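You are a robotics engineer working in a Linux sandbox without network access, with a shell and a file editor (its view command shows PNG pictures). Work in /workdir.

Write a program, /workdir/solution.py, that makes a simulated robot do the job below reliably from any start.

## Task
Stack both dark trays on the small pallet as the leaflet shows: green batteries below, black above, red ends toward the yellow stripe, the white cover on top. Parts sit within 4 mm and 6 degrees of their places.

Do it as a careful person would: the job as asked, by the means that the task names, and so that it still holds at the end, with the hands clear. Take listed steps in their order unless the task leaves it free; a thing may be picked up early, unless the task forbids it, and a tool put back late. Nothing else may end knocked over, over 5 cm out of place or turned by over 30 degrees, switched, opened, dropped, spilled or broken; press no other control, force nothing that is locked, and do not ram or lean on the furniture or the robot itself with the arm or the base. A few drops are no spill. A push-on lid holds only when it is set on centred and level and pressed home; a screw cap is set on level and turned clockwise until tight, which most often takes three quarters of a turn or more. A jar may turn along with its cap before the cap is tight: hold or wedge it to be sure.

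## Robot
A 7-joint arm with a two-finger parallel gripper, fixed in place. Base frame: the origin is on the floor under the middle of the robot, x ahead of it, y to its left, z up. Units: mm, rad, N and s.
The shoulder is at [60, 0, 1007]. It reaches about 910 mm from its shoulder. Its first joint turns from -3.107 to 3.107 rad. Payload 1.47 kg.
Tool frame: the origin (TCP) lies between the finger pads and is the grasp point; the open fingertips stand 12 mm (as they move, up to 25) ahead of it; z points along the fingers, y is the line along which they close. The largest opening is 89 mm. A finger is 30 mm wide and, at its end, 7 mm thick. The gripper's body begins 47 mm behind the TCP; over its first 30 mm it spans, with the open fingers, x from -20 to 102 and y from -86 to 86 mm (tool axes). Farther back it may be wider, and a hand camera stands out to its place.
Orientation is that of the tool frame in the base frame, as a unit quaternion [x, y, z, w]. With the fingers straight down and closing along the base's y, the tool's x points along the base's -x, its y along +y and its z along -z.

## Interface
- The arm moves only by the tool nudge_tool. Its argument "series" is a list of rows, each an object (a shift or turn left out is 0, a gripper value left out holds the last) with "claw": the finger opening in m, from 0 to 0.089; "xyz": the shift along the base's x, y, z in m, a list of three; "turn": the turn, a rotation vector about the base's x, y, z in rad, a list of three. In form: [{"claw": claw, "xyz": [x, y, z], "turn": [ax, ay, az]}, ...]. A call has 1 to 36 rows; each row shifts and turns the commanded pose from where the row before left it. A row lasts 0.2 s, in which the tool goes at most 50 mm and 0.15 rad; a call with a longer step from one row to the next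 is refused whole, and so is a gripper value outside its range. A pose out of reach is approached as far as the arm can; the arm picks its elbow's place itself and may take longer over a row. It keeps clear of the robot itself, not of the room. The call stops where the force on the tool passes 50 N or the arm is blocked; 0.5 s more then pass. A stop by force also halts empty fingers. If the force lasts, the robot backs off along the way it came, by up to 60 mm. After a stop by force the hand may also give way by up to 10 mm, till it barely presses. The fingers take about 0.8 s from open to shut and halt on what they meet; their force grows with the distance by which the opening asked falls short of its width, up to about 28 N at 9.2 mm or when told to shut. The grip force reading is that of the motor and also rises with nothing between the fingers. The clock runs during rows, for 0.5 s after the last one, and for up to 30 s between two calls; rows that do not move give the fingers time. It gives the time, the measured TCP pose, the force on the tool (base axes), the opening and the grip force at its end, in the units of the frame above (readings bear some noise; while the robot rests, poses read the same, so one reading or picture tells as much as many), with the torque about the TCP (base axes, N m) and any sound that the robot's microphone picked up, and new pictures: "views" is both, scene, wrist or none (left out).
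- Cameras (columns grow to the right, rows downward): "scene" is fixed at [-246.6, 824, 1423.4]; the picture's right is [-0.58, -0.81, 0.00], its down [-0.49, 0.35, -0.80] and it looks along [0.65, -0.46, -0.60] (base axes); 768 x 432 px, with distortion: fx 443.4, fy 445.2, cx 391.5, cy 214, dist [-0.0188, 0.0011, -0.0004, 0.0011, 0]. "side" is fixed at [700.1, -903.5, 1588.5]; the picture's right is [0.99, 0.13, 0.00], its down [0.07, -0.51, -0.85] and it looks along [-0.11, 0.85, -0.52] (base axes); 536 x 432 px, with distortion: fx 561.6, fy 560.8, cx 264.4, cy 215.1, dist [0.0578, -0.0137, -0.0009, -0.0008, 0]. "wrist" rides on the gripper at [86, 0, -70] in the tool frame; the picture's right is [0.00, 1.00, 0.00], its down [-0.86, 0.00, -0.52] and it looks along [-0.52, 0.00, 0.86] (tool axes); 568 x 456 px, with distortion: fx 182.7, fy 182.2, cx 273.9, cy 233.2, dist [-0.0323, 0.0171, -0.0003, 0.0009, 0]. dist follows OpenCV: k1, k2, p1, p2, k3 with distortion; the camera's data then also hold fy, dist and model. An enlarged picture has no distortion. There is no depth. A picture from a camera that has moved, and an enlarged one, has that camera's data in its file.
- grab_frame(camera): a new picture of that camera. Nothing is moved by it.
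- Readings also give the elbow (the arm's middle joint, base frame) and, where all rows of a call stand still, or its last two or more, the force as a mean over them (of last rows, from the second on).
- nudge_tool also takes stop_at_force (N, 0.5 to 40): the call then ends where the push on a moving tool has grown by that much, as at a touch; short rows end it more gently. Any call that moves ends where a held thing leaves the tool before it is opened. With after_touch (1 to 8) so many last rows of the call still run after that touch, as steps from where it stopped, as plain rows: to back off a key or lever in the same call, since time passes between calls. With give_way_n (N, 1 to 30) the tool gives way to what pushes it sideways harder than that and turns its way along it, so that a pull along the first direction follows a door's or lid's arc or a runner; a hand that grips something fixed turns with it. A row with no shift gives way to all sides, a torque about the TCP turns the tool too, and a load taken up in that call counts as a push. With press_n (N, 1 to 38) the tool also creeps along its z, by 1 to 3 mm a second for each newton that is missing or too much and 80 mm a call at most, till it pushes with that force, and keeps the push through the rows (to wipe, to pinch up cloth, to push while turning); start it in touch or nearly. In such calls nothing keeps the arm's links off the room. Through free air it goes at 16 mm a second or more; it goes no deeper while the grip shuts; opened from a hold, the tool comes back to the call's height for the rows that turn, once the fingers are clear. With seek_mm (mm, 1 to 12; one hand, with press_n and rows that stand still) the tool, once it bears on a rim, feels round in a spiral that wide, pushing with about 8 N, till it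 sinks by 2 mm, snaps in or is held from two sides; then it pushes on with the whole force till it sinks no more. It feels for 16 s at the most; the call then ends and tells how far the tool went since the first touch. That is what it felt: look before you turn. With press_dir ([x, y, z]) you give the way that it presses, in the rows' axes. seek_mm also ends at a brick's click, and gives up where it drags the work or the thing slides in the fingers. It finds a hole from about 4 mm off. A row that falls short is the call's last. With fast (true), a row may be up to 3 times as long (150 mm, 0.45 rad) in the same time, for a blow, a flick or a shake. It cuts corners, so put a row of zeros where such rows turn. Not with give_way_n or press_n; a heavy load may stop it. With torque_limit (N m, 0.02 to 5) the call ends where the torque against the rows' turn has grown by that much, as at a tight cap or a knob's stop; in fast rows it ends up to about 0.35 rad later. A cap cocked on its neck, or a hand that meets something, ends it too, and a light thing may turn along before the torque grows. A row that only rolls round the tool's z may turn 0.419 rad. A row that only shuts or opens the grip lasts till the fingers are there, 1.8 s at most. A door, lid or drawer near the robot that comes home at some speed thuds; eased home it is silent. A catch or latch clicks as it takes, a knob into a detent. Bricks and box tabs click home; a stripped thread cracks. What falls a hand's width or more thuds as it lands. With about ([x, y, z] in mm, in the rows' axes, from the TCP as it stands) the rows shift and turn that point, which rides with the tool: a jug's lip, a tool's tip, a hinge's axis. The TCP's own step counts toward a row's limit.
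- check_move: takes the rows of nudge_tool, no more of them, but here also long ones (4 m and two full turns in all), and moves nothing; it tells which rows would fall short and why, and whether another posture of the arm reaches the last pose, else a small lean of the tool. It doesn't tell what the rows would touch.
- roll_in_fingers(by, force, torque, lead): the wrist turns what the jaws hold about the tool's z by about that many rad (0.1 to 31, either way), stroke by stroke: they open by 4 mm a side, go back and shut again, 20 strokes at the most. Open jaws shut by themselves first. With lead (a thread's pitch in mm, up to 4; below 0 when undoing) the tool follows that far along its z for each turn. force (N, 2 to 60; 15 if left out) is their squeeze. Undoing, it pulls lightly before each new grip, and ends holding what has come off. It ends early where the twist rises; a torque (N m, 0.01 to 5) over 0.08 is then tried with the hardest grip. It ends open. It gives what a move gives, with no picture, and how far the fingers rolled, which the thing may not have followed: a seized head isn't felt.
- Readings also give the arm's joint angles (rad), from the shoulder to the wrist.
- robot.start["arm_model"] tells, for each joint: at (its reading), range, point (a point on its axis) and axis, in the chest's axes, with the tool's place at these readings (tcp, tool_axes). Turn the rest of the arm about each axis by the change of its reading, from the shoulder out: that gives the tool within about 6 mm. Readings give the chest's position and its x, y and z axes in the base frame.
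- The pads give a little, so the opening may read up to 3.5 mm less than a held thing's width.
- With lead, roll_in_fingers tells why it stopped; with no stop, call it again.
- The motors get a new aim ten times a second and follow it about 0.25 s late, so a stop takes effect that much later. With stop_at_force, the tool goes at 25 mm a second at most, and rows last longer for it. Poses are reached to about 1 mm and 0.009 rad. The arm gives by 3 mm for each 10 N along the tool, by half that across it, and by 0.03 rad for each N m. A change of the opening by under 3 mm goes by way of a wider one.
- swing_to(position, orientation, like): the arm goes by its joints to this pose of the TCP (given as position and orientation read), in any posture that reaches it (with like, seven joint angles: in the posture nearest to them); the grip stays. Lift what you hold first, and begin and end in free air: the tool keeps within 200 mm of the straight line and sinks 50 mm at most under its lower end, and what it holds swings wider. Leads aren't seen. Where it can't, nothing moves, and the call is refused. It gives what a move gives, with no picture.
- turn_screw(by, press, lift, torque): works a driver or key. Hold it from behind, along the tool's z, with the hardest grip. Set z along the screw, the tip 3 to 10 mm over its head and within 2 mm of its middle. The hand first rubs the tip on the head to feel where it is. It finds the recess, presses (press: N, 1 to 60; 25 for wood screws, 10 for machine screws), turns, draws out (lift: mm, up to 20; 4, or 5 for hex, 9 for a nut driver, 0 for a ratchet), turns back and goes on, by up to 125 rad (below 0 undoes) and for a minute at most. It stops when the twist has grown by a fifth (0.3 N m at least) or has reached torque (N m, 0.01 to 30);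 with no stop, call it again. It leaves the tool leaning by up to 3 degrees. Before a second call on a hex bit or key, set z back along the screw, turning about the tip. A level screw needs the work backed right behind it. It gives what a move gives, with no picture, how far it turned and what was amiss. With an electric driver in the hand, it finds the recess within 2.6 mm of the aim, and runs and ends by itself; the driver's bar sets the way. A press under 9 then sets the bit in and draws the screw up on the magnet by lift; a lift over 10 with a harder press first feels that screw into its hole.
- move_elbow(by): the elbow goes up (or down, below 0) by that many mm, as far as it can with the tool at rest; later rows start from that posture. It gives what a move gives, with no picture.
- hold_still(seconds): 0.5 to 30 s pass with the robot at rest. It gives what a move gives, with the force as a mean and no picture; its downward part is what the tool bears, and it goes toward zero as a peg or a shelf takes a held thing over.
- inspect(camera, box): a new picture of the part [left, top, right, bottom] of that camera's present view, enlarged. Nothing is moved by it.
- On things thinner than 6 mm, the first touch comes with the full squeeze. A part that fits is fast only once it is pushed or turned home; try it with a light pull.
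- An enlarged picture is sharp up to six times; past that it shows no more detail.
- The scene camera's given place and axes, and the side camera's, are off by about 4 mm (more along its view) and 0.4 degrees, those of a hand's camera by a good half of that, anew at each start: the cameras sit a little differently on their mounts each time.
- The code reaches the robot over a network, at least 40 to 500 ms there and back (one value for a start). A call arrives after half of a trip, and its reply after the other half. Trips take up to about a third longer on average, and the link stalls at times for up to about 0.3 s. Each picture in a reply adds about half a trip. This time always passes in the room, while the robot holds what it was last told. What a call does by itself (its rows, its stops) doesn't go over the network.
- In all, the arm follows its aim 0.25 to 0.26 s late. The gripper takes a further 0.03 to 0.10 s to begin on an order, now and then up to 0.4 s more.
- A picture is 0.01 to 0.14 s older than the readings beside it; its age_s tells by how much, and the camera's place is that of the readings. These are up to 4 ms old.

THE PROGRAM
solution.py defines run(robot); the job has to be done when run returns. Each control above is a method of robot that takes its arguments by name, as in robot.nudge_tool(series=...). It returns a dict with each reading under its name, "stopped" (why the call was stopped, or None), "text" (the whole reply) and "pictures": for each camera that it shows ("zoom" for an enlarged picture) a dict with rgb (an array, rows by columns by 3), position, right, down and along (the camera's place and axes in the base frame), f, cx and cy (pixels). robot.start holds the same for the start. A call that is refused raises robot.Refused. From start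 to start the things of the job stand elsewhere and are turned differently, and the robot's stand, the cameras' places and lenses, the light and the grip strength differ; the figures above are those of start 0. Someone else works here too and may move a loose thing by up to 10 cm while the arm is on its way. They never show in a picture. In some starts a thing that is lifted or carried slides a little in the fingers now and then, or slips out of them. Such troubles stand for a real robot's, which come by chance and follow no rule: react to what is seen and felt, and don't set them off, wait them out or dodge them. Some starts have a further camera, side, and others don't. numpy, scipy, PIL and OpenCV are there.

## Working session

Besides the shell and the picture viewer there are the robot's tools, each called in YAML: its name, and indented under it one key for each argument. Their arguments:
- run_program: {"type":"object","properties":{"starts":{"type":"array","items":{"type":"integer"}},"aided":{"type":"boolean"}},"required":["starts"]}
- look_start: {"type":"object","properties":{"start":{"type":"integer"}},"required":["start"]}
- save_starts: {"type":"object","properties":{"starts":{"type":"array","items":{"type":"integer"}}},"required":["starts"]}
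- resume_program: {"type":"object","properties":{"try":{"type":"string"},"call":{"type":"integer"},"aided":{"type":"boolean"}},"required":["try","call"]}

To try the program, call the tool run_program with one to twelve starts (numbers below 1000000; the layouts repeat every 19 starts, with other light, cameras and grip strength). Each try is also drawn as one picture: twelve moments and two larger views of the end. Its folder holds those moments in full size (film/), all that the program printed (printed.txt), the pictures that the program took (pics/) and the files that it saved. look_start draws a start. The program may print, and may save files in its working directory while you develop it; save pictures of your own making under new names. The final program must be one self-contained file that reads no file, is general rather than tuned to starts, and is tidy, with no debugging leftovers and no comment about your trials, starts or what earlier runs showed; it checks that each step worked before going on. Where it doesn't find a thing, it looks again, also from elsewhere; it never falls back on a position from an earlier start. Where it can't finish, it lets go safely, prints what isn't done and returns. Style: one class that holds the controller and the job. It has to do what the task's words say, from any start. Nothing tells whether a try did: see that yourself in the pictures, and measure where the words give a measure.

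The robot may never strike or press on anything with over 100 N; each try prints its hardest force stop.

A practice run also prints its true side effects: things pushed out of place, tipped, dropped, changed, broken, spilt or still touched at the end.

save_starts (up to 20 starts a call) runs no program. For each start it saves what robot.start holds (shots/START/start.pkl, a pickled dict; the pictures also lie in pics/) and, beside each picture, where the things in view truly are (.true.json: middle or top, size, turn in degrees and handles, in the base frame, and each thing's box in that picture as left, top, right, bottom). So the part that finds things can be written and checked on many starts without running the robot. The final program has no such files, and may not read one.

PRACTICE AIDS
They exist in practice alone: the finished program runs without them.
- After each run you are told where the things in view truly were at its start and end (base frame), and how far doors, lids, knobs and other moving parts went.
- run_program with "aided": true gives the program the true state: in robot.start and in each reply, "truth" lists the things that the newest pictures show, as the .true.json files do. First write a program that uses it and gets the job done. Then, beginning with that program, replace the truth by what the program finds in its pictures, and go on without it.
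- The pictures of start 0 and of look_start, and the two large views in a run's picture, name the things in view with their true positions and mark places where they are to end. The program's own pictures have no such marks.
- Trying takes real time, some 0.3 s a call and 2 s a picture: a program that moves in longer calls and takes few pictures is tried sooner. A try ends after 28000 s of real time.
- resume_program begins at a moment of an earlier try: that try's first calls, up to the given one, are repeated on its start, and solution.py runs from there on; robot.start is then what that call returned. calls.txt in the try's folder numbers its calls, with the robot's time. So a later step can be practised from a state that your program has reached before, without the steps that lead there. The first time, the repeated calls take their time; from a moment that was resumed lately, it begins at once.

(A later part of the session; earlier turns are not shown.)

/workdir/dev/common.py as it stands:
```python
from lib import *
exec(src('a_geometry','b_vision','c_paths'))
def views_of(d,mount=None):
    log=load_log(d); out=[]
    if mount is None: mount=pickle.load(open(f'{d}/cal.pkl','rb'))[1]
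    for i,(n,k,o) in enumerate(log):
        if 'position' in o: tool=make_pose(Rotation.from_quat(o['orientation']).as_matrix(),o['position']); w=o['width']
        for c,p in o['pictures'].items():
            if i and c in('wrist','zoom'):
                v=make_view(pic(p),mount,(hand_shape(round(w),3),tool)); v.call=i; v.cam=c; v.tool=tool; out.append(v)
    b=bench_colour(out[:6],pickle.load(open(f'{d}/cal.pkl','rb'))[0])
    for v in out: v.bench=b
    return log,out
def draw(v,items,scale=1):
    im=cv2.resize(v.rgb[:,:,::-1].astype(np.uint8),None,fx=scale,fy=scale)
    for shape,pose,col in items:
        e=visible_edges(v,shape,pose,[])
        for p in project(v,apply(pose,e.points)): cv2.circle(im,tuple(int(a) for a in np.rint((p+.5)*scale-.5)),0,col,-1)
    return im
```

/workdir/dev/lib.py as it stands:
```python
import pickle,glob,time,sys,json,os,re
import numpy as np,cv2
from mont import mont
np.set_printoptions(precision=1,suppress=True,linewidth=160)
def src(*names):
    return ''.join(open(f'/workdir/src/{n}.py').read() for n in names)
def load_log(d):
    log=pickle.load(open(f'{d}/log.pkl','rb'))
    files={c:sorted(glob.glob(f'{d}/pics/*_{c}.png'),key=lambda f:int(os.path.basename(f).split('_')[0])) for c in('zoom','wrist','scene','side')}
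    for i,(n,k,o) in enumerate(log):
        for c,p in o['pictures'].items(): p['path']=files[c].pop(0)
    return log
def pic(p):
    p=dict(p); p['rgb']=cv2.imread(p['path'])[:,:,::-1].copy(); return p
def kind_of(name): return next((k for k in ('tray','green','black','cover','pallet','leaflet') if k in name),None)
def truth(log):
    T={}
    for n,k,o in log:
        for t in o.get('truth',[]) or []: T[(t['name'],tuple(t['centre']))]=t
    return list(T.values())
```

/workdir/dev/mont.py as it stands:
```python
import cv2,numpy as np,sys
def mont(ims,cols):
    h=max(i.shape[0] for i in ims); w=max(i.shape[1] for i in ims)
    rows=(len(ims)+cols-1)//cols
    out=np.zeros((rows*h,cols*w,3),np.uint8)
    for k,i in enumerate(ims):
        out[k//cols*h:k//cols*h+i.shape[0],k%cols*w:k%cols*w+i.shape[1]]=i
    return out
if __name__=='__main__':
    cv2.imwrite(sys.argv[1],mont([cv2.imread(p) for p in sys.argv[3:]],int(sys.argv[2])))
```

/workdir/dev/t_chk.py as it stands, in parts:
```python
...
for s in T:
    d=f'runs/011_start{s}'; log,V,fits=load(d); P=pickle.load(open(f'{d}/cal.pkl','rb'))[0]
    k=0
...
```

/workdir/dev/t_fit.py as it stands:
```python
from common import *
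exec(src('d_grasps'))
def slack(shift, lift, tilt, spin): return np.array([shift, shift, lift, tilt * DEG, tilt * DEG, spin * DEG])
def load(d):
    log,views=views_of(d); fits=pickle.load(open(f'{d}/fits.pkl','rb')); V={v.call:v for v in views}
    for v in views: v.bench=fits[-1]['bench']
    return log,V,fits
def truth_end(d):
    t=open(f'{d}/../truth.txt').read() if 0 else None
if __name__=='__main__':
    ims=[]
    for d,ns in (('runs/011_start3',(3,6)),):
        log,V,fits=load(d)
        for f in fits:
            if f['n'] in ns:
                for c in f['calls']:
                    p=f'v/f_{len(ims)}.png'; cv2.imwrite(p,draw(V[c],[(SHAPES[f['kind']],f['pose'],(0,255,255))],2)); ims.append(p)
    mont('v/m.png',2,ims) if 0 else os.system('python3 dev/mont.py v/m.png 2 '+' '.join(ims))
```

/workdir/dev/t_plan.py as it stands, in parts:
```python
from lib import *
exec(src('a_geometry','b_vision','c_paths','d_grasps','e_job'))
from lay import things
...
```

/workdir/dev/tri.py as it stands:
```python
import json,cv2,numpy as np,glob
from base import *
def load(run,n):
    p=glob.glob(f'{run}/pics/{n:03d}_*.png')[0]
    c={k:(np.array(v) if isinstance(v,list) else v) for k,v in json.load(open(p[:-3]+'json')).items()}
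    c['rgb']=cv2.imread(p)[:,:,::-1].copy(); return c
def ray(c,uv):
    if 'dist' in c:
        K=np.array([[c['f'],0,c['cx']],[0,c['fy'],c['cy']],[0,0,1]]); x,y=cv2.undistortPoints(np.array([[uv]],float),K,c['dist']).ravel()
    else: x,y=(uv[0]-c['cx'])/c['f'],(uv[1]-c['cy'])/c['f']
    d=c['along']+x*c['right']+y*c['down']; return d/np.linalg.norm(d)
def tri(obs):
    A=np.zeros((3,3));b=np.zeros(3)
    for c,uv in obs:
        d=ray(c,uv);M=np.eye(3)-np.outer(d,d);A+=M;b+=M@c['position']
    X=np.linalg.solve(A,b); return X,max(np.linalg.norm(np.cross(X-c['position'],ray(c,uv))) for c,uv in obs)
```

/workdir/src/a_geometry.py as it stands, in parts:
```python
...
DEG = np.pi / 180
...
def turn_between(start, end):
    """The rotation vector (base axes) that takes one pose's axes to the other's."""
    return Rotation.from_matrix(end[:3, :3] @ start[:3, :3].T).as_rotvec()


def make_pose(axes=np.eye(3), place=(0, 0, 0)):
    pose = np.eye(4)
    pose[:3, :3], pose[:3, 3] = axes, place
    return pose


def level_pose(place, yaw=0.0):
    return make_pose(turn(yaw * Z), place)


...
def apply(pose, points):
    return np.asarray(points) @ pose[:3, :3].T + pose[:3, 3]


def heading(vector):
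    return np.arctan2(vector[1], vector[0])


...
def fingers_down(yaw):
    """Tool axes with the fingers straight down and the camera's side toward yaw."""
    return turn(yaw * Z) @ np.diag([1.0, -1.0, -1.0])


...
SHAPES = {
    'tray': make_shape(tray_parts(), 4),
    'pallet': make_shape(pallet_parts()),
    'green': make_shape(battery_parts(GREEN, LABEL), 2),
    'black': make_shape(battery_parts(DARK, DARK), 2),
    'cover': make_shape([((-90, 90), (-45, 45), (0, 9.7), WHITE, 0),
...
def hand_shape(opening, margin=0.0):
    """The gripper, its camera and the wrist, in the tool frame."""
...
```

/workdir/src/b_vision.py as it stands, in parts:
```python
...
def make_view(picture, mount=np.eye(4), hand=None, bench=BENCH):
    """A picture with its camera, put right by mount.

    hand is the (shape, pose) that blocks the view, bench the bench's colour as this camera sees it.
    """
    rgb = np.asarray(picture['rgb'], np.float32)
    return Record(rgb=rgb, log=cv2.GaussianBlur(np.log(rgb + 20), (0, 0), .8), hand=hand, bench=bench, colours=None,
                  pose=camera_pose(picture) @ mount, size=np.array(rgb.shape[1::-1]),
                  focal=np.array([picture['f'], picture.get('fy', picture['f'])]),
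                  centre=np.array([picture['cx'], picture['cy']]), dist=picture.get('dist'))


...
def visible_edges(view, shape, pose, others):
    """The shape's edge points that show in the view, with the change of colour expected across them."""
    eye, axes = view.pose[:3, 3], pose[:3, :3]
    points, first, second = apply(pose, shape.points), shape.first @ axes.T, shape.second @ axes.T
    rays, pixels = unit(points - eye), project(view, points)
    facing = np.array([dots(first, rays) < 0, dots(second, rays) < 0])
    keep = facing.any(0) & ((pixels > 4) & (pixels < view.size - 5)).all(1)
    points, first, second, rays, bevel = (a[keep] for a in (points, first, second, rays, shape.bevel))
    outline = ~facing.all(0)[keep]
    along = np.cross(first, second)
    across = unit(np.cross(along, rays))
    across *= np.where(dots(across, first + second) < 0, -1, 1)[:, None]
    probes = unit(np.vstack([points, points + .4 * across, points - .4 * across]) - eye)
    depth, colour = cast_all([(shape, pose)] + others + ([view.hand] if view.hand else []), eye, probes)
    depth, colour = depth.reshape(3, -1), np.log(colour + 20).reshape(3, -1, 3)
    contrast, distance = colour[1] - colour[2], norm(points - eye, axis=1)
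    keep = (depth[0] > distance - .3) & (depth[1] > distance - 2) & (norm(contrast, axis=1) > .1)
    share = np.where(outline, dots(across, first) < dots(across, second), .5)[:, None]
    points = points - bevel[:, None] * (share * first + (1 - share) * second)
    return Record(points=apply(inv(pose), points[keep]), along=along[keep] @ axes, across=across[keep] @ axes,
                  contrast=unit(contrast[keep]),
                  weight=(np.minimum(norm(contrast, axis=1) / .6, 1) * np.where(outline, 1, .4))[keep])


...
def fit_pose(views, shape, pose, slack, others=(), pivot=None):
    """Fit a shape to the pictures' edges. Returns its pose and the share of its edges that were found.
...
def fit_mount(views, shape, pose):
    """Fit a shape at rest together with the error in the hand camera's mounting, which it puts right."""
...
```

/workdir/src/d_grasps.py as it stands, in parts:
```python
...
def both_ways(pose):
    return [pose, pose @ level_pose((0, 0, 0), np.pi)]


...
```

```bash
cd /workdir && cat dev/dims.py | head -70; grep -A14 -E 'plan tray' runs/011_start2/trace.txt | grep -v 'plan ' | cut -c1-200 | sed -n 14,45p
```

```text
from vis0 import *
from tri import load
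from mont import mont
import sys
np.set_printoptions(precision=2,suppress=True,linewidth=150)
D=dict(tL=110,tW=65,tH=81,tw=4,leg=25,legy=25,wall=40,wall2=35,floor=12,foot=7,rim=26,wL=110,wW=65,wt=4,fw=13.3,fl=48.8,pitch=50,pw=16.5,pl=52,pt=1.3,
 pL=130,pW=80,pH=41,cx=110,cy=65,cw=4,cl=25,ch=47,sx=100,sy=70,
 cL=110,cW=65,cz=12,hL=45,hW=7,hH=38,
 bL=48,bW=12.5,lid=52,lid0=45,bl=47.4,bw=11.9,r0=-47,r1=-28,rw=10,rz=58,g0=-27,g1=27,gw=11,gz=58,t0=31,t1=44,tbw=2.5,tz=58)
RIM=(66,64,63)
def shapes(D):
    d=type('d',(),D)
    tray=[((-d.tL,d.tL),(-d.tW,d.tW),(d.foot,d.floor),DARK,.7)]
    for s in(-1,1):
        tray+=[((-d.wL,d.wL),(s*d.wW,s*(d.wW-d.wt)),(d.floor,d.wall),DARK,.7),((s*d.wL,s*(d.wL-d.wt)),(-d.wW,d.wW),(d.floor,d.wall2),DARK,.7)]
        for t in(-1,1):
            tray+=[((s*d.tL,s*(d.tL-d.leg)),(t*d.tW,t*(d.tW-d.tw)),(d.floor,d.tH),DARK,.7),((s*d.tL,s*(d.tL-d.tw)),(t*d.tW,t*(d.tW-d.legy)),(d.floor,d.tH),DARK,.7)]
    for k in(-1.5,-.5,.5,1.5):
        x=k*d.pitch
        for s in(-1,1):
            tray+=[((x+s*d.pw,x+s*(d.pw-d.pt)),(-d.pl,d.pl),(d.floor,d.rim),RIM,0),((x-d.pw,x+d.pw),(s*d.pl,s*(d.pl-d.pt)),(d.floor,d.rim),RIM,0)]
        tray+=[((x-d.pw+.2,x+d.pw-.2),(-d.pl+.2,d.pl-.2),(d.floor,d.floor+.05),(33,33,33),0),((x-d.fw,x+d.fw),(-d.fl,d.fl),(d.floor,d.floor+.1),DARK,0)]
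    pal=[((-d.pL,d.pL),(-d.pW,d.pW),(d.pH-14,d.pH),DECK,2),((-d.sx,d.sx),(-d.pW-.5,-d.sy),(d.pH-12,d.pH+.4),YELLOW,0)]
    for s in(-1,1):
        for t in(-1,1):
            pal+=[((s*d.cx,s*(d.cx-d.cl)),(t*d.cy,t*(d.cy-d.cw)),(d.pH,d.ch),DECK,.8),((s*d.cx,s*(d.cx-d.cw)),(t*d.cy,t*(d.cy-d.cl)),(d.pH,d.ch),DECK,.8)]
    cov=[((-d.cL,d.cL),(-d.cW,d.cW),(d.cz-2.5,d.cz),WHITE,.7),((-d.hL,d.hL),(-d.hW,d.hW),(d.cz,d.hH),WHITE,2.5)]
    bat=[((-d.bl,d.bl),(-d.bw,d.bw),(0,d.lid0),DARK,1),((-d.bL,d.bL),(-d.bW,d.bW),(d.lid0,d.lid),DARK,.8),((d.r0,d.r1),(-d.rw,d.rw),(d.lid,d.rz),RED,1),((d.g0,d.g1),(-d.gw,d.gw),(d.lid,d.gz),DARK,1),((d.t0,d.t1),(-d.tbw,d.tbw),(d.tz-2,d.tz),METAL,.3)]
    return [Shape(p) for p in(tray,pal,cov,bat)]
run='runs/003_start17'
groups=[[2,3,4,5,6,10,11,12,13,14,17,18,19,20,21,24],[26,27,28,29,30,33,34,35,36,37,40],[42,44,47],[49,52,54]]
Ts=[flat(553,-273,740,np.radians(-87)),flat(525,50,740,np.radians(-90)),flat(341,40,740,np.radians(-85)),flat(505,-450,740,np.radians(93))]
V=[[View(load(run,n)) for n in g] for g in groups]
mount=np.eye(4); keys=list(D); D0=dict(D)
fixed=['tH','hH','rz','lid0']
for it,reach in enumerate([6,5,4,3,3,2,2,1.5,1.5,1.2,1.2,1.2]):
    S=shapes(D); dS=[]
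    for k in keys:
        D2=dict(D);D2[k]+=.01; dS.append([((b.lo-a.lo)/.01,(b.hi-a.hi)/.01) for a,b in zip(S,shapes(D2))])
    n=6+4*4+len(keys); A=np.zeros((n,n)); b=np.zeros(n); ims=[]; st=[]
    for gi in range(4):
        for v in V[gi]:
            v.T=v.T0@mount; E=edges(v,S[gi],Ts[gi]); M=measure(v,E,reach); g=M['g']; X=E['X']; J=np.zeros((len(X),n)); Rc=v.T[:3,:3]
            J[:,:3]=-g@Rc; J[:,3:6]=-np.cross(X-v.T[:3,3],g)@Rc/200
            J[:,6+4*gi:9+4*gi]=g; J[:,9+4*gi]=np.cross(X-Ts[gi][:3,3],g)[:,2]/100
            i=E['i']; part=S[gi].part[i]; gl=g@Ts[gi][:3,:3]; nl=S[gi].n1[i]+S[gi].n2[i]
            for kk in range(len(keys)):
                dl,dh=dS[kk][gi]; J[:,22+kk]=(gl*np.where(nl>0,dh[part],np.where(nl<0,dl[part],0))).sum(1)
            w=M['w']/(1+(M['res']/(reach/4))**2)**2*np.where(E['sil'],1,.5)
            A+=J.T@(J*w[:,None]); b+=J.T@(w*M['res']); st.append(np.median(abs(M['res'][M['w']>0])))
            if it==11: ims.append(draw(v,E,M))
    pr=np.r_[[.01]*6,[.001,.001,1e5,.001]*4,[1e6 if (it<3 or k in fixed) else 1 for k in keys]]
    x=np.linalg.solve(A+np.diag(pr),b)
    mount=mount@pose(rot(x[3:6]/200),x[:3])
    for gi in range(4):
        q=x[6+4*gi:10+4*gi]; Ts[gi][:3,3]+=q[:3]; Ts[gi][:3,:3]=rot([0,0,q[3]/100])@Ts[gi][:3,:3]
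    for kk,k in enumerate(keys): D[k]+=x[22+kk]
print(np.array(st)); print('mount',mount[:3,3],np.degrees(Rotation.from_matrix(mount[:3,:3]).as_rotvec()))
for T in Ts: print(T[:3,3],np.degrees(np.arctan2(T[1,0],T[0,0])))
print({k:round(float(v),2) for k,v in D.items()})
cv2.imwrite('v/a.png',mont([ims[i] for i in(0,4,5,9,12,15)],3)); cv2.imwrite('v/b.png',mont([ims[i] for i in(16,17,23,27,28,29,30,31,32)],3))
[158 322s] measure#30 tray sup 0.69 [325.9 752.7 738.6] yaw 152.3 up [  0.  -0. 100.] d [ 0.2 -0.1 -0.5] r [ 0.  -0.  -0.2] 
[160 325s] settled d [ 0.2  0.2 -0.6] r [0.3 0.2 0.1]
[162 330s] shut 83.0 27.1 F [-1.6, 0.6, 3.2]
[166 340s] measure#31 tray sup 0.66 [582.8 442.1 872.7] yaw 135.0 up [  1.7  -0.3 100. ] d [-1.5 -0.2  0.5] r [ 0.6 -0.3  0. ] Fz -2.0 w 83.0
[166 340s] measure#32 tray sup 0.66 [582.8 442.  872.7] yaw 135.0 up [  1.7  -0.3 100. ] d [-1.5 -0.2  0.5] r [ 0.6 -0.3  0. ] Fz -2.0 w 83.0
[166 340s] measure#33 tray sup 0.61 [583.1 441.8 871.4] yaw 134.9 up [  1.    0.5 100. ] d [-1.9  0.2  1.8] r [ 0.  -0.4 -0.1] Fz -2.0 w 83.0
[167 342s] settled d [ 0.2 -0.1  0. ] r [ 0.2  0.1 -0. ]
[168 346s] follow 12 touch d [ 1.  -0.1  5.2] r [ 0.8  0.1 -0.1] F [-0.5, -1.1, -1.0] stopped in row 12: the force on the tool changed by as much as was asked; the commanded pose now lies on the row's
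[169 347s] follow 4 touch d [1.1 0.7 5.3] r [ 0.8  0.  -0. ] F [0.6, -1.2, -2.0] stopped in row 4: the force on the tool changed by as much as was asked; the commanded pose now lies on the row's line,
[169 347s] creep touch d [1.1 0.7 5.3] r [ 0.8  0.  -0. ]
[176 356s] measure#34 tray sup 0.75 [585.7 443.9 852. ] yaw 134.8 up [ -0.   -0.2 100. ] d [ 0.1 -0.5  1.4] r [-0.7 -0.  -0.1] 
[176 356s] SEATED tray d [ 0.4  1.3 -1.2] r [ 0.1  0.1 -0.1]
```

```bash
cd /workdir && cat > dev/t_bias.py <<'EOF'
from t_fit import *
import sys
for d in sorted(glob.glob(f'runs/{sys.argv[1]}_start*')):
    log,V,fits=load(d); P=pickle.load(open(f'{d}/cal.pkl','rb'))[0]
    for i,f in enumerate(fits):
        if f['kind'] in sys.argv[2].split(',') and len(f['calls'])==2:
            j=i-1
            while fits[j]['slack'][1]==1: j-=1
            pick=fits[j]; seen=fits[j+1]; S=SHAPES[f['kind']]
            views=[V[c] for c in f['calls']]; others=[(SHAPES[a],b) for a,b in f['others']]
            lev=level_pose(f['pose'][:3,3],heading(f['pose'][:3,0]))
            p,sup=fit_pose(views,S,lev,slack(3,1.5,0,2),others)
            tool=V[seen['calls'][0]].tool
            g0=inv(tool)@seen['guess']
            # tool at release
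            k=max(c for c in range(f['calls'][0]) if log[c][0]=='nudge_tool' and 'stop_at_force' in log[c][1])
            o=log[k][2]; T=make_pose(Rotation.from_quat(o['orientation']).as_matrix(),o['position'])
            a=np.array([0,0,20.]); 
            last=max(fits[i-3:i],key=lambda q:q['support']-.01*(q['n']-fits[i-3]['n'])); g1=inv(V[last['calls'][0]].tool)@last['pose']
            F=fingers_down(heading(T[:3,0]))
            print(d[-7:],f['kind'],'lean %.0f'%(np.arccos(-T[2,2])/DEG),'sup %.2f %.2f %.2f'%(pick['support'],last['support'],sup),'err with pick grip',(apply(p,a)-apply(T@g0,a))@F,'with seen grip',(apply(p,a)-apply(T@g1,a))@F,'tilt seen',turn_between(g0,g1)/DEG)
EOF
python3 dev/t_bias.py 011 tray,cover; python3 dev/t_bias.py 011 black | head -24
```

```text
_start0 tray lean 10 sup 0.62 0.61 0.68 err with pick grip [0.5 0.9 2.9] with seen grip [1.4 0.3 2.4] tilt seen [0.3 0.1 0.1]
_start0 tray lean 25 sup 0.68 0.73 0.69 err with pick grip [ 0.2  1.2 -0.4] with seen grip [ 0.1  0.  -0.4] tilt seen [ 0.1  0.4 -0.1]
_start0 cover lean 1 sup 0.87 0.77 0.85 err with pick grip [-0.1 -0.4  1.2] with seen grip [ 0.7 -0.   0.3] tilt seen [-0.3 -0.1  0.2]
start13 tray lean 10 sup 0.74 0.71 0.69 err with pick grip [ 1.  -0.6  0.8] with seen grip [0.3 0.6 0.6] tilt seen [1.4 0.4 0.2]
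start13 tray lean 15 sup 0.76 0.77 0.75 err with pick grip [ 1.4 -1.9  3.3] with seen grip [ 0.  -0.4  0.3] tilt seen [ 1.9 -0.1  0.2]
start13 cover lean 0 sup 0.89 0.76 0.80 err with pick grip [ 1.4 -0.5  1.1] with seen grip [ 0.2 -0.3  0.7] tilt seen [ 0.7  0.2 -0.1]
_start2 tray lean 25 sup 0.70 0.61 0.60 err with pick grip [-0.6  0.   0. ] with seen grip [-0.6 -0.1 -1.5] tilt seen [0.9 0.6 0.1]
_start2 tray lean 21 sup 0.69 0.66 0.75 err with pick grip [-1.3  0.3 -0.4] with seen grip [-0.2  0.2 -1.4] tilt seen [ 0.6 -0.3  0. ]
_start2 cover lean 31 sup 1.00 0.86 0.84 err with pick grip [-0.4 -0.5 -0.5] with seen grip [-1.3 -0.3 -0.1] tilt seen [ 0.  -0.7  0.1]
_start3 tray lean 20 sup 0.75 0.67 0.62 err with pick grip [-1.8  0.2 -0.5] with seen grip [ 0.5 -0.5 -0.5] tilt seen [-0.3  0.3  0. ]
_start3 tray lean 10 sup 0.73 0.66 0.68 err with pick grip [-0.4  0.8  1.2] with seen grip [-0.  -0.2 -0.3] tilt seen [1.6 0.3 0. ]
_start3 cover lean 1 sup 0.89 0.75 0.79 err with pick grip [0.6 0.2 0.2] with seen grip [0.5 0.4 0.6] tilt seen [-0.7 -0.2  0.1]
_start4 tray lean 1 sup 0.47 0.47 0.41 err with pick grip [ 0.8 -0.  10. ] with seen grip [-5.3 -0.3  2.8] tilt seen [-0.1 -0.9  0.1]
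_start4 tray lean 25 sup 0.54 0.56 0.51 err with pick grip [-1.4  0.1  5. ] with seen grip [0.1 0.2 1.2] tilt seen [-1.6  0.  -0.1]
_start9 tray lean 1 sup 0.54 0.59 0.60 err with pick grip [-0.4  0.8  2.8] with seen grip [0.1 0.  0.4] tilt seen [-0.3  0.2  0.3]
_start9 tray lean 17 sup 0.64 0.43 0.39 err with pick grip [ 0.   0.9 16.3] with seen grip [-0.   1.3 -3.5] tilt seen [-1.1 -1.4  0.2]
_start9 cover lean 1 sup 0.88 0.76 0.80 err with pick grip [ 0.6  0.9 -0.4] with seen grip [0.8 0.7 0.4] tilt seen [-0.9 -0.1  0.4]
_start0 black lean 1 sup 0.92 0.95 0.80 err with pick grip [-0.1  1.  -1.5] with seen grip [0.4 0.6 0.3] tilt seen [ 0.6 -0.3  0.3]
_start0 black lean 0 sup 0.94 0.90 0.79 err with pick grip [2.1 1.1 0.4] with seen grip [0.7 0.3 0.1] tilt seen [-0.3 -0.3  0.4]
_start0 black lean 8 sup 0.84 0.85 0.76 err with pick grip [-0.6  1.3 -0.7] with seen grip [-0.1  0.9  0.5] tilt seen [ 0.9 -0.3  0.3]
_start0 black lean 1 sup 0.94 0.92 0.80 err with pick grip [-1.6  0.1  0.2] with seen grip [ 0.7  0.5 -0.2] tilt seen [ 0.8 -0.2 -0.1]
start13 black lean 1 sup 0.93 0.92 0.80 err with pick grip [ 0.2  0.2 10.8] with seen grip [ 0.3 -0.6  6.2] tilt seen [-0.6 -0.4  0.3]
start13 black lean 2 sup 0.89 0.81 0.82 err with pick grip [0.8 0.  7.3] with seen grip [ 0.2 -0.6  1.9] tilt seen [-1.1 -1.1  0.3]
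start13 black lean 1 sup 0.94 0.92 0.82 err with pick grip [-1.1  0.4 -0.6] with seen grip [ 0.5 -0.3  0.4] tilt seen [-0.8 -0.8  0.2]
start13 black lean 1 sup 0.94 0.94 0.70 err with pick grip [-1.   0.1  1.2] with seen grip [ 0.2 -0.4  0.1] tilt seen [-0.9 -0.1  0.1]
_start2 black lean 1 sup 0.94 0.88 0.82 err with pick grip [ 1.9  0.5 -0.1] with seen grip [0.7 0.3 0.7] tilt seen [ 0.2 -0.8  0.1]
_start2 black lean 0 sup 0.91 0.85 0.79 err with pick grip [ 0.6  0.5 -0.1] with seen grip [0.3 0.2 0.3] tilt seen [ 0.2 -0.6  0.1]
_start2 black lean 1 sup 0.97 0.97 0.77 err with pick grip [0.3 0.5 0.2] with seen grip [0.9 0.3 0.8] tilt seen [ 0.2 -1.  -0.2]
_start2 black lean 8 sup 0.94 0.93 0.85 err with pick grip [-0.2  0.2 -0.3] with seen grip [ 0.6 -0.5 -0.1] tilt seen [-0.4  0.1  0.2]
_start3 black lean 0 sup 0.91 0.92 0.72 err with pick grip [-0.5  0.5  0.2] with seen grip [0.4 0.3 0. ] tilt seen [ 0.3 -0.4  0.1]
_start3 black lean 1 sup 0.93 0.95 0.79 err with pick grip [0.8 0.7 0.9] with seen grip [0.3 0.1 0.4] tilt seen [-0.6 -0.4  0.2]
_start3 black lean 1 sup 0.93 0.89 0.75 err with pick grip [0.  0.2 0.6] with seen grip [ 0.5 -0.6  0.8] tilt seen [-1.1 -0.5  0.3]
_start3 black lean 0 sup 0.92 0.94 0.82 err with pick grip [ 0.6  0.6 -1.3] with seen grip [ 0.3 -0.2 -0.3] tilt seen [-0.6 -0.3  0.2]
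_start4 black lean 1 sup 0.92 0.89 0.79 err with pick grip [ 0.4  0.4 -0.9] with seen grip [-0.   0.6  0.9] tilt seen [ 0.1 -0.7 -0. ]
_start4 black lean 0 sup 0.95 0.86 0.74 err with pick grip [ 1.4  0.2 -0. ] with seen grip [0.2 0.2 1.4] tilt seen [ 0.2 -0.   0. ]
_start4 black lean 2 sup 0.93 0.83 0.78 err with pick grip [2.2 0.1 0.2] with seen grip [0.4 0.3 0.5] tilt seen [1.4 0.  0. ]
_start9 black lean 0 sup 0.91 0.94 0.77 err with pick grip [ 0.   1.  -0.3] with seen grip [ 0.5  0.5 -0. ] tilt seen [ 0.3 -0.4  0.5]
_start9 black lean 1 sup 0.93 0.82 0.75 err with pick grip [-0.1  1.2 -0.8] with seen grip [0.6 0.9 1.1] tilt seen [ 0.6 -0.9  0.3]
_start9 black lean 0 sup 0.92 0.88 0.78 err with pick grip [-0.1  1.1  0.2] with seen grip [0.2 0.6 1.9] tilt seen [ 0.2 -0.3  0.2]
_start9 black lean 1 sup 0.91 0.87 0.82 err with pick grip [ 0.3  0.7 -0.5] with seen grip [0.2 0.2 0.4] tilt seen [ 0.6 -0.8  0.4]
```

```bash
cd /workdir && grep -n -B1 -A22 'plan black' runs/011_start13/trace.txt | sed -n 3,42p | cut -c1-175; echo; sed -n 5,24p runs/011_start4/trace.txt | cut -c1-175
```

```text
97:[181 379s] plan black [564.7  98.  740.1] cost 1.2 w 25.0 open 39.0 tip [ 0.  0. 26.] z [   0.    0. -100.] twists 18 3 (0.5s)
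98-[185 385s] measure#32 black sup 0.93 [564.5  97.7 739.8] yaw 28.8 up [ -0.   0. 100.] d [-0.2 -0.3 -0.3] r [-0.  -0.   0.3] 
99-[189 391s] settled d [-0.6  0.5 -0. ] r [0.  0.  0.3]
100-[191 396s] shut 24.9 28.2 F [-2.0, 0.2, 2.1]
101-[195 407s] measure#33 black sup 0.83 [496.1 388.9 888.3] yaw 45.0 up [  1.    0.2 100. ] d [0.1 0.2 3.5] r [ 0.4 -0.6  0.2] Fz -2.9 w 24.9
102-[195 407s] measure#34 black sup 0.92 [496.5 388.1 887.2] yaw 44.9 up [ -0.4   1.2 100. ] d [-0.2  1.1  4.6] r [-0.6 -0.4  0.3] Fz -2.9 w 24.9
103-[195 407s] measure#35 black sup 0.85 [496.  388.8 887.5] yaw 44.9 up [  0.8   0.1 100. ] d [-0.1  0.3  4.2] r [ 0.3 -0.5  0.2] Fz -2.9 w 24.9
104-[198 411s] settled d [-0.1  0.6  0.4] r [-0.   0.   0.3]
105-[199 414s] follow 15 touch d [ 0.9 -0.4 13.7] r [-0.   0.   0.3] F [1.0, -0.3, -2.0] stopped in row 10: the force on the tool changed by as much as was asked; the commande
106-[200 415s] follow 8 touch d [ 0.8 -0.3 13.5] r [-0.   0.   0.3] F [0.1, -0.6, -1.5] stopped in row 4: the force on the tool changed by as much as was asked; the commanded 
107-[200 415s] creep touch d [ 0.8 -0.3 13.5] r [-0.   0.   0.3]
108-[207 425s] measure#36 black sup 0.80 [496.5 390.5 865.5] yaw 45.2 up [ -0.3  -1.7 100. ] d [ 0.2  1.5 -5.7] r [ 1.  -0.2 -0.1] 
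109-[207 425s] SEATED black d [-0.1  1.5 -0.2] r [0.8 0.5 0.2]
110-[207 425s] plan none 0
111:[207 425s] plan black [508.4   9.3 740.3] cost 1.8 w 25.0 open 39.0 tip [ 0.  0. 26.] z [   0.    0. -100.] twists -55 8 (1.0s)
112:[209 431s] plan black [507.6  10.4 740. ] cost 1.8 w 25.0 open 39.0 tip [ 0.  0. 26.] z [   0.    0. -100.] twists -55 8 (0.4s)
113-[213 438s] measure#37 black sup 0.89 [507.2   9.9 739.8] yaw -53.6 up [  0.  -0. 100.] d [-0.4 -0.5 -0.2] r [ 0.  -0.   0.1] 
114-[215 441s] settled d [0.1 0.2 0.3] r [ 0.1 -0.1 -0. ]
115-[217 446s] shut 24.9 28.6 F [0.3, 0.0, 0.6]
116-[221 457s] measure#38 black sup 0.81 [532.9 353.6 883.8] yaw 44.5 up [  0.7   2.7 100. ] d [0.  1.1 5.4] r [-1.1 -1.1  0.3] Fz -3.2 w 24.9
117-[221 457s] measure#39 black sup 0.76 [538.7 360.3 881. ] yaw 44.5 up [-7.6 -7.8 99.4] d [8.9 0.4 8.1] r [-0.2  6.5  0.2] Fz -3.2 w 24.9
118-[221 457s] measure#40 black sup 0.71 [538.7 360.2 880.9] yaw 44.5 up [-7.8 -7.6 99.4] d [8.8 0.6 8.2] r [-0.4  6.5  0.3] Fz -3.2 w 24.9
119-[223 460s] settled d [ 0.6 -0.  -0.5] r [0.  0.2 0. ]
120-[224 463s] follow 15 touch d [ 0.8 -0.3  9.2] r [-0.3  0.4  0. ] F [0.7, -0.3, -2.3] stopped in row 12: the force on the tool changed by as much as was asked; the commande
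121-[225 465s] follow 6 touch d [ 1.1 -0.1  9.6] r [ 0.1  0.1 -0.1] F [-0.7, -0.2, -0.9] stopped in row 4: the force on the tool changed by as much as was asked; the commanded
122-[225 465s] creep touch d [ 1.1 -0.1  9.6] r [ 0.1  0.1 -0.1]
123-[232 474s] measure#41 black sup 0.85 [532.1 354.5 865.2] yaw 45.2 up [ -0.9  -0.2 100. ] d [ 0.1  0.6 -2.1] r [ 0.1 -0.6  0.4] 
124-[232 474s] SEATED black d [ 0.4  1.2 -0.4] r [ 0.4 -0.3  0.3]
125-[232 474s] plan none 0
126:[232 474s] plan black [624.4 -11.4 740.2] cost 1.9 w 25.0 open 39.0 tip [ 0.  0. 26.] z [   0.    0. -100.] twists -19 13 (0.6s)
127:[234 479s] plan black [625.  -11.1 740.2] cost 1.9 w 25.0 open 39.0 tip [ 0.  0. 26.] z [   0.    0. -100.] twists -20 13 (0.6s)
128-[238 485s] measure#42 black sup 0.94 [624.3 -11.4 740. ] yaw -20.9 up [  0.   0. 100.] d [-0.7 -0.3 -0.3] r [-0.   0.   0.1] 
129-[241 489s] settled d [ 0.2 -0.4  0.4] r [0.1 0.1 0.2]
130-[243 494s] shut 25.2 27.6 F [0.3, 0.3, -0.7]
131-[247 504s] measure#43 black sup 0.90 [564.5 315.  892.2] yaw 45.0 up [  0.    1.9 100. ] d [-1.9  1.  -1.1] r [-0.8 -0.8  0.2] Fz -3.8 w 25.0
132-[247 504s] measure#44 black sup 0.92 [564.5 315.1 892.2] yaw 45.0 up [  0.1   1.8 100. ] d [-1.9  0.9 -1. ] r [-0.8 -0.8  0.2] Fz -3.8 w 25.0
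133-[247 504s] measure#45 black sup 0.89 [564.6 315.  892.4] yaw 45.0 up [  0.1   2.  100. ] d [-1.9  1.  -1.3] r [-0.9 -0.9  0.2] Fz -3.8 w 25.0
134-[251 510s] settled d [ 0.4 -0.6  0.2] r [ 0.1 -0.2  0.1]
135-[252 513s] follow 15 touch d [ 0.2 -0.5  7.6] r [-0.1 -0.   0.1] F [0.3, -0.4, -0.8] stopped in row 14: the force on the tool changed by as much as was asked; the commande
136-[253 515s] follow 5 touch d [ 1.  -0.4  7.4] r [0.1 0.3 0.1] F [-0.1, -0.2, -2.4] stopped in row 3: the force on the tool changed by as much as was asked; the commanded po

[23 49s] plan none 0
[23 49s] plan tray [292.3 619.3 736.8] cost 2.3 w 83.3 open 89.0 tip [ 0.  0. 15.] z [   0.    0. -100.] twists 51 14 (1.7s)
[25 66s] plan tray [292.7 617.  737.7] cost 2.3 w 83.3 open 89.0 tip [ 0.  0. 15.] z [   0.    0. -100.] twists 50 14 (0.5s)
[29 75s] measure#2 tray sup 0.47 [292.8 616.6 737.6] yaw 29.6 up [  0.  -0. 100.] d [ 0.1 -0.3 -0.2] r [0.  0.  0.1] 
[32 79s] settled d [0.  0.1 0.6] r [-0.2 -0.4 -0.2]
[33 83s] follow 14 touch d [-0.7 -0.4  3.6] r [-0.  -0.  -0.2] F [-0.3, 0.3, 1.1] stopped in row 14: the force on the tool changed by as much as was asked; the commanded pose 
[35 86s] shut 82.8 28.0 F [-0.5, -1.0, 3.7]
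[39 95s] measure#3 tray sup 0.36 [622.1 339.1 792.2] yaw -45.1 up [ 3.8 -0.7 99.9] d [ 4.4 -0.2  6.7] r [ 1.9 -1.4 -0.1] Fz -2.5 w 82.8
[39 95s] measure#4 tray sup 0.43 [622.8 339.3 790.9] yaw -45.5 up [  2.2   1.  100. ] d [5.  0.1 8. ] r [ 0.5 -1.4  0.3] Fz -2.5 w 82.8
[39 95s] measure#5 tray sup 0.47 [623.3 339.5 791.5] yaw -45.3 up [  0.8   1.2 100. ] d [5.6 0.3 7.3] r [-0.1 -0.9  0.1] Fz -2.5 w 82.8
[41 99s] settled d [-0.1  0.3  0.3] r [0.1 0.1 0.1]
[42 101s] follow 12 touch d [ 1.9  1.2 10.8] r [ 0.  -0.4  0.2] F [2.9, 2.1, -3.3] stopped in row 8: the force on the tool changed by as much as was asked; the commanded pose 
[43 103s] follow 7 touch d [1.5 1.5 9.1] r [ 0.3 -0.4  0.2] F [4.2, 2.8, -2.8] stopped in row 5: the force on the tool changed by as much as was asked; the commanded pose now 
[43 103s] creep touch d [1.5 1.5 9.1] r [ 0.3 -0.4  0.2]
[50 112s] measure#6 tray sup 0.43 [617.6 334.9 777.5] yaw -45.2 up [ -0.8  -1.4 100. ] d [-3.5 -3.1 -2.6] r [ 0.5 -0.1 -0.1] 
[50 112s] SEATED tray d [-0.3 -2.2 -1.5] r [0.9 0.3 0. ]
[50 112s] plan none 0
[50 112s] plan green [280.8 421.9 738.8] cost 1.8 w 25.0 open 39.0 tip [ 0.  0. 26.] z [   0.    0. -100.] twists -8 7 (3.4s)
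[52 119s] plan green [279.1 420.4 738.8] cost 1.8 w 25.0 open 39.0 tip [ 0.  0. 26.] z [   0.    0. -100.] twists -8 7 (0.7s)
[56 125s] measure#7 green sup 0.90 [279.  420.  738.7] yaw 54.3 up [  0.   0. 100.] d [-0.1 -0.4 -0.1] r [0.  0.  0.1] 
```

```bash
cd /workdir && cat > dev/t_show.py <<'EOF'
from t_fit import *
import sys
ims=[]
for a in sys.argv[2:]:
    d,ns=a.split(':'); log,V,fits=load('runs/'+d)
    for f in fits:
        if f['n'] in map(int,ns.split(',')):
            for c in f['calls'][:3]:
                p=f'v/f_{len(ims)}.png'; cv2.imwrite(p,draw(V[c],[(SHAPES[f['kind']],f['pose'],(0,255,255))],1)); ims.append(p)
os.system(f'python3 dev/mont.py v/m.png {sys.argv[1]} '+' '.join(ims))
EOF
grep 'measure.* tray' runs/011_start9/trace.txt | cut -c1-150; python3 dev/t_show.py 3 011_start4:2,5,6 011_start9:$(grep 'measure.* tray' runs/011_start9/trace.txt | tail -1 | sed 's/.*#\([0-9]*\).*/\1/')
```

```text
[29 75s] measure#2 tray sup 0.54 [334.  646.7 738.3] yaw 135.2 up [ -0.  -0. 100.] d [-0.4 -2.  -0.3] r [ 0.  -0.   0.2] 
[36 92s] measure#3 tray sup 0.59 [546.4 335.5 795.9] yaw 134.2 up [ -0.7  -0.4 100. ] d [-0.3  0.9  2.4] r [-0.3  0.2  0.3] Fz -2.4 w 82.9
[36 92s] measure#4 tray sup 0.52 [549.4 338.5 796.4] yaw 134.0 up [  0.5   0.8 100. ] d [4.  0.8 1.9] r [-0.3 -0.7  0.5] Fz -2.4 w 82.9
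[36 92s] measure#5 tray sup 0.52 [549.4 338.4 796.3] yaw 134.1 up [  0.6   0.8 100. ] d [3.9 0.8 2. ] r [-0.3 -0.7  0.4] Fz -2.4 w 82.9
[47 110s] measure#6 tray sup 0.59 [548.4 335.9 778.5] yaw 134.7 up [  0.2  -0.1 100. ] d [ 0.1  0.  -0.4] r [ 0.1 -0.1 -0. ] 
[222 471s] measure#39 tray sup 0.64 [824.4 138.8 738.1] yaw 173.8 up [ -0.  -0. 100.] d [-0.6 -0.1 -0.1] r [ 0.  -0.  -0.2] 
[230 489s] measure#40 tray sup 0.27 [544.8 338.9 872.5] yaw 134.2 up [ 3.5 -0.5 99.9] d [-4.8  1.7  0.8] r [-1.4 -1.8 -0. ] Fz -1.6 w 4.1
[230 489s] measure#41 tray sup 0.41 [548.1 337.1 855. ] yaw 134.3 up [  3.   -0.7 100. ] d [-6.   0.6 18.6] r [-1.1 -1.6 -0. ] Fz -1.6 w 4.1
[230 489s] measure#42 tray sup 0.43 [548.2 337.2 854.8] yaw 134.1 up [  2.7  -0.4 100. ] d [-6.   0.4 18.9] r [-1.1 -1.4  0.2] Fz -1.6 w 4.1
[241 508s] measure#43 tray sup 0.42 [546.8 333.8 850. ] yaw 134.0 up [ 2.7  4.2 99.9] d [-1.6 -2.1  1.8] r [-2.5  1.8 -0.6] 
```

View /workdir/v/m.png

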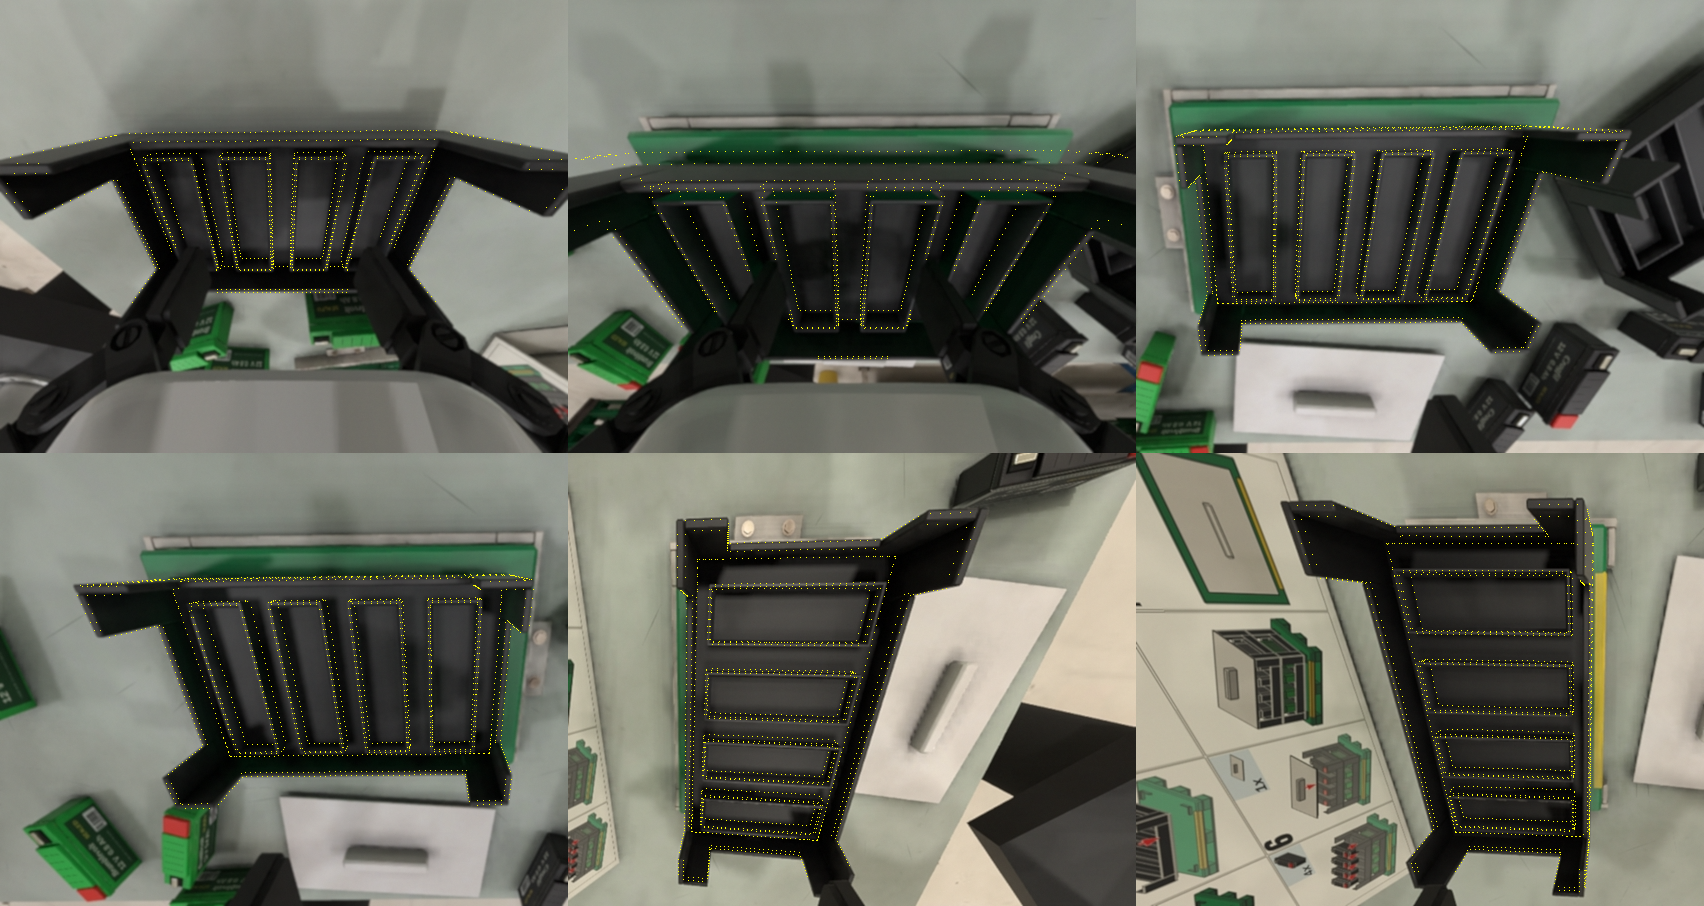

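```bash
cd /workdir && cat > dev/t_var.py <<'EOF'
import sys
from lib import *
code=src('a_geometry','b_vision','c_paths','d_grasps')
off,sat=float(sys.argv[1]),float(sys.argv[2])
gain=np.log(170/50)/np.log((150+off)/(30+off))
code=code.replace('np.log(rgb + 20)',f'{gain}*np.log(rgb + {off})'.replace(str(gain),f'np.float32({gain})')).replace('np.log(colour + 20)',f'{gain}*np.log(colour + {off})').replace('axis=1) / .6, 1)',f'axis=1) / {sat}, 1)')
for a in sys.argv[3:]:
    x,y=a.split('=>'); assert x in code,x; code=code.replace(x,y)
exec(code)
def slack(shift, lift, tilt, spin): return np.array([shift, shift, lift, tilt * DEG, tilt * DEG, spin * DEG])
for s in (0,9,4,13,3,2):
    d=f'runs/011_start{s}'; log=load_log(d); fits=pickle.load(open(f'{d}/fits.pkl','rb')); P0,_=pickle.load(open(f'{d}/cal.pkl','rb'))
    def view(c,mount):
        o=next(log[k][2] for k in range(c,-1,-1) if 'position' in log[k][2]); tool=make_pose(Rotation.from_quat(o['orientation']).as_matrix(),o['position'])
        v=make_view(pic(log[c][2]['pictures']['zoom']),mount,(hand_shape(round(o['width']),3),tool)); v.tool=tool; return v
    P,mount=fit_mount([view(c,np.eye(4)) for c in(5,7,9,11,13)],SHAPES['pallet'],fits[0]['pose'])
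    o=f'{s:2} pallet {P[:3,3]} m {mount[:3,3]}'; k=0
    for f in fits:
        if f['kind'] in('tray','cover') and len(f['calls'])==2:
            views=[view(c,mount) for c in f['calls']]; others=[(SHAPES[a],b) for a,b in f['others']]; S=SHAPES[f['kind']]
            goal=min(both_ways(level_pose(np.r_[P[:2,3],780+73*k],heading(P[:3,0]))),key=lambda g:norm(turn_between(g,f['pose'])))
            mid=lambda p: apply(p,S.corners.mean(0))
            p,sup=fit_pose(views,S,f['guess'],f['slack'],others,f['pivot'])
            o+=f" | {sup:.2f} {(mid(p)-mid(goal))@P[:3,:3]} t{np.arccos(p[2,2])/DEG:.1f}"; k+=1
    print(o)
EOF
(python3 dev/t_var.py 20 .6 > v/o1; python3 dev/t_var.py 120 .6 > v/o3 ; python3 dev/t_var.py 1000 2 > v/o5) & (python3 dev/t_var.py 20 2 > v/o2; python3 dev/t_var.py 120 2 > v/o4 ); wait; tail -n 7 v/o[1-5]
```

```text
==> v/o1 <==
 0 pallet [584.3 371.1 740.2] m [-0.1 -1.1 -2.6] | 0.67 [ 0.1  1.5 -1.3] t0.1 | 0.70 [-0.6  1.1 -0.7] t0.1 | 0.82 [ 0.1  0.4 -1.8] t0.5
 9 pallet [548.1 334.9 739.5] m [-1.2 -0.5  3.8] | 0.59 [-0.5  0.9 -1.5] t0.1 | 0.42 [-0.6  0.3 -3.1] t2.9 | 0.81 [ 0.1 -0.8 -1.4] t0.5
 4 pallet [619.4 336.2 739. ] m [-2.4  0.9  6.2] | 0.43 [-0.2 -2.8 -2.5] t0.9 | 0.52 [-0.9 -1.3 -3.4] t0.8
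13 pallet [548.5 336.4 740.2] m [ 2.5  0.2 -1. ] | 0.68 [ 0.5 -1.1 -1.1] t0.2 | 0.74 [ 0.  -0.1 -0.9] t0.2 | 0.81 [ 1.1  1.1 -1.2] t0.1
 3 pallet [477.8 477.5 740.2] m [ 3.3 -0.5 -0.8] | 0.52 [-0.1  1.5 -0.3] t1.3 | 0.69 [-0.1  1.7 -0.8] t0.3 | 0.80 [-0.6  2.9 -0.9] t0.2
 2 pallet [583.9 442.3 739.9] m [ 1.1 -0.2 -2.7] | 0.52 [-0.4  1.3 -1.2] t1.2 | 0.75 [ 0.2  2.3 -1. ] t0.1 | 0.88 [-1.3  1.7 -1.3] t0.5

==> v/o2 <==
 0 pallet [584.3 371.1 740.4] m [-0.1 -1.1 -2.8] | 0.73 [ 0.1  1.4 -1.5] t0.2 | 0.73 [-0.6  1.1 -0.7] t0.1 | 0.79 [ 0.1  0.3 -1.5] t0.5
 9 pallet [548.2 334.9 739.5] m [-1.2 -0.3  3.7] | 0.66 [-0.4  0.8 -1.6] t0.2 | 0.51 [-0.5  0.7 -1.1] t2.0 | 0.82 [ 0.1 -0.8 -1.3] t0.5
 4 pallet [619.4 336.3 739.1] m [-2.3  1.2  6.2] | 0.44 [-0.1 -1.8 -3.8] t2.3 | 0.58 [-0.8 -1.5 -3.4] t0.8
13 pallet [548.5 336.4 740.3] m [ 2.5  0.4 -1. ] | 0.75 [ 0.6 -1.1 -1.1] t0.2 | 0.81 [ 0.  -0.1 -1. ] t0.2 | 0.81 [ 1.1  1.1 -1.2] t0.2
 3 pallet [477.8 477.5 740.3] m [ 3.2 -0.3 -0.8] | 0.64 [-0.2  0.8 -0.6] t0.1 | 0.75 [-0.2  1.7 -0.9] t0.4 | 0.76 [-0.6  3.  -0.8] t0.3
 2 pallet [583.9 442.3 740. ] m [ 1.1 -0.1 -2.8] | 0.55 [-0.4  1.  -1.3] t1.0 | 0.80 [ 0.2  2.3 -1.1] t0.2 | 0.89 [-1.3  1.6 -1.2] t0.5

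==> v/o3 <==
 0 pallet [584.3 371.  740.3] m [-0.1 -1.3 -2.7] | 0.69 [ 0.1  1.4 -1.3] t0.1 | 0.69 [-0.6  1.1 -0.7] t0.1 | 0.81 [ 0.2  0.4 -1.8] t0.4
 9 pallet [548.  334.8 739.8] m [-1.2 -0.9  3.4] | 0.62 [-0.4  1.1 -1.3] t0.1 | 0.45 [-0.3  0.6 -1.3] t2.5 | 0.83 [ 0.1 -0.7 -1.2] t0.4
 4 pallet [619.3 336.2 739.6] m [-2.6  0.2  5.5] | 0.54 [-0.2 -1.9 -1.3] t0.3 | 0.58 [-0.5 -1.2 -2.6] t0.4
13 pallet [548.5 336.4 740.2] m [ 2.5  0.  -0.9] | 0.71 [ 0.5 -1.1 -1.2] t0.1 | 0.76 [-0.1 -0.  -1.1] t0.1 | 0.83 [ 1.   1.1 -1.4] t0.1
 3 pallet [477.8 477.4 740.2] m [ 3.3 -0.5 -0.6] | 0.62 [-0.1  0.9 -0.6] t0.2 | 0.70 [-0.1  1.8 -0.9] t0.4 | 0.84 [-0.5  2.9 -1. ] t0.2
 2 pallet [583.9 442.3 739.9] m [ 1.1 -0.4 -2.6] | 0.56 [-0.4  0.9 -1.2] t0.3 | 0.77 [ 0.2  2.3 -1.1] t0.1 | 0.86 [-1.3  1.8 -1.5] t0.4

==> v/o4 <==
 0 pallet [584.3 371.1 740.4] m [-0.2 -1.3 -2.8] | 0.74 [ 0.1  1.4 -1.4] t0.2 | 0.75 [-0.6  1.1 -0.7] t0.1 | 0.78 [ 0.2  0.4 -1.6] t0.5
 9 pallet [548.1 334.9 739.8] m [-1.2 -0.6  3.4] | 0.68 [-0.3  1.  -1.4] t0.2 | 0.51 [-0.6  0.5 -1.4] t2.2 | 0.81 [ 0.1 -0.8 -1.1] t0.4
 4 pallet [619.3 336.2 739.6] m [-2.5  0.5  5.5] | 0.50 [-0.3 -2.4 -1.1] t1.1 | 0.67 [-0.5 -1.3 -2.8] t0.5
13 pallet [548.5 336.4 740.2] m [ 2.5  0.2 -0.9] | 0.77 [ 0.5 -1.1 -1.3] t0.2 | 0.83 [-0.1 -0.  -1.1] t0.2 | 0.80 [ 1.   1.2 -1.4] t0.1
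 3 pallet [477.8 477.4 740.3] m [ 3.3 -0.4 -0.7] | 0.66 [-0.2  0.8 -0.7] t0.1 | 0.78 [-0.1  1.8 -1. ] t0.5 | 0.75 [-0.5  3.  -0.9] t0.3
 2 pallet [583.9 442.3 740. ] m [ 1.  -0.2 -2.7] | 0.60 [-0.4  0.8 -1.3] t0.4 | 0.82 [ 0.2  2.3 -1.2] t0.2 | 0.89 [-1.4  1.7 -1.4] t0.4

==> v/o5 <==
 0 pallet [584.3 371.  740.4] m [-0.2 -1.4 -2.8] | 0.75 [ 0.1  1.5 -1.4] t0.2 | 0.76 [-0.5  1.1 -0.8] t0.1 | 0.80 [ 0.2  0.4 -1.6] t0.4
 9 pallet [548.  334.8 740.2] m [-1.3 -1.1  3. ] | 0.70 [-0.3  1.3 -1.1] t0.1 | 0.59 [-0.5  0.8  0.1] t1.8 | 0.78 [ 0.3 -0.7 -0.8] t0.4
 4 pallet [619.2 336.2 740.1] m [-2.7 -0.   5. ] | 0.52 [-0.1 -2.3 -1.2] t0.6 | 0.74 [-0.3 -1.2 -2.2] t0.3
13 pallet [548.5 336.4 740.1] m [ 2.5  0.1 -0.9] | 0.78 [ 0.4 -1.1 -1.3] t0.1 | 0.84 [-0.1 -0.  -1.2] t0.2 | 0.80 [ 0.9  1.2 -1.4] t0.1
 3 pallet [477.8 477.4 740.3] m [ 3.3 -0.4 -0.6] | 0.68 [-0.2  0.8 -0.7] t0.1 | 0.79 [-0.1  1.8 -1. ] t0.4 | 0.75 [-0.5  3.  -1. ] t0.3
 2 pallet [583.9 442.3 740. ] m [ 1.1 -0.2 -2.5] | 0.62 [-0.4  0.3 -3.1] t1.1 | 0.83 [ 0.2  2.3 -1.3] t0.2 | 0.89 [-1.4  1.8 -1.6] t0.4
```

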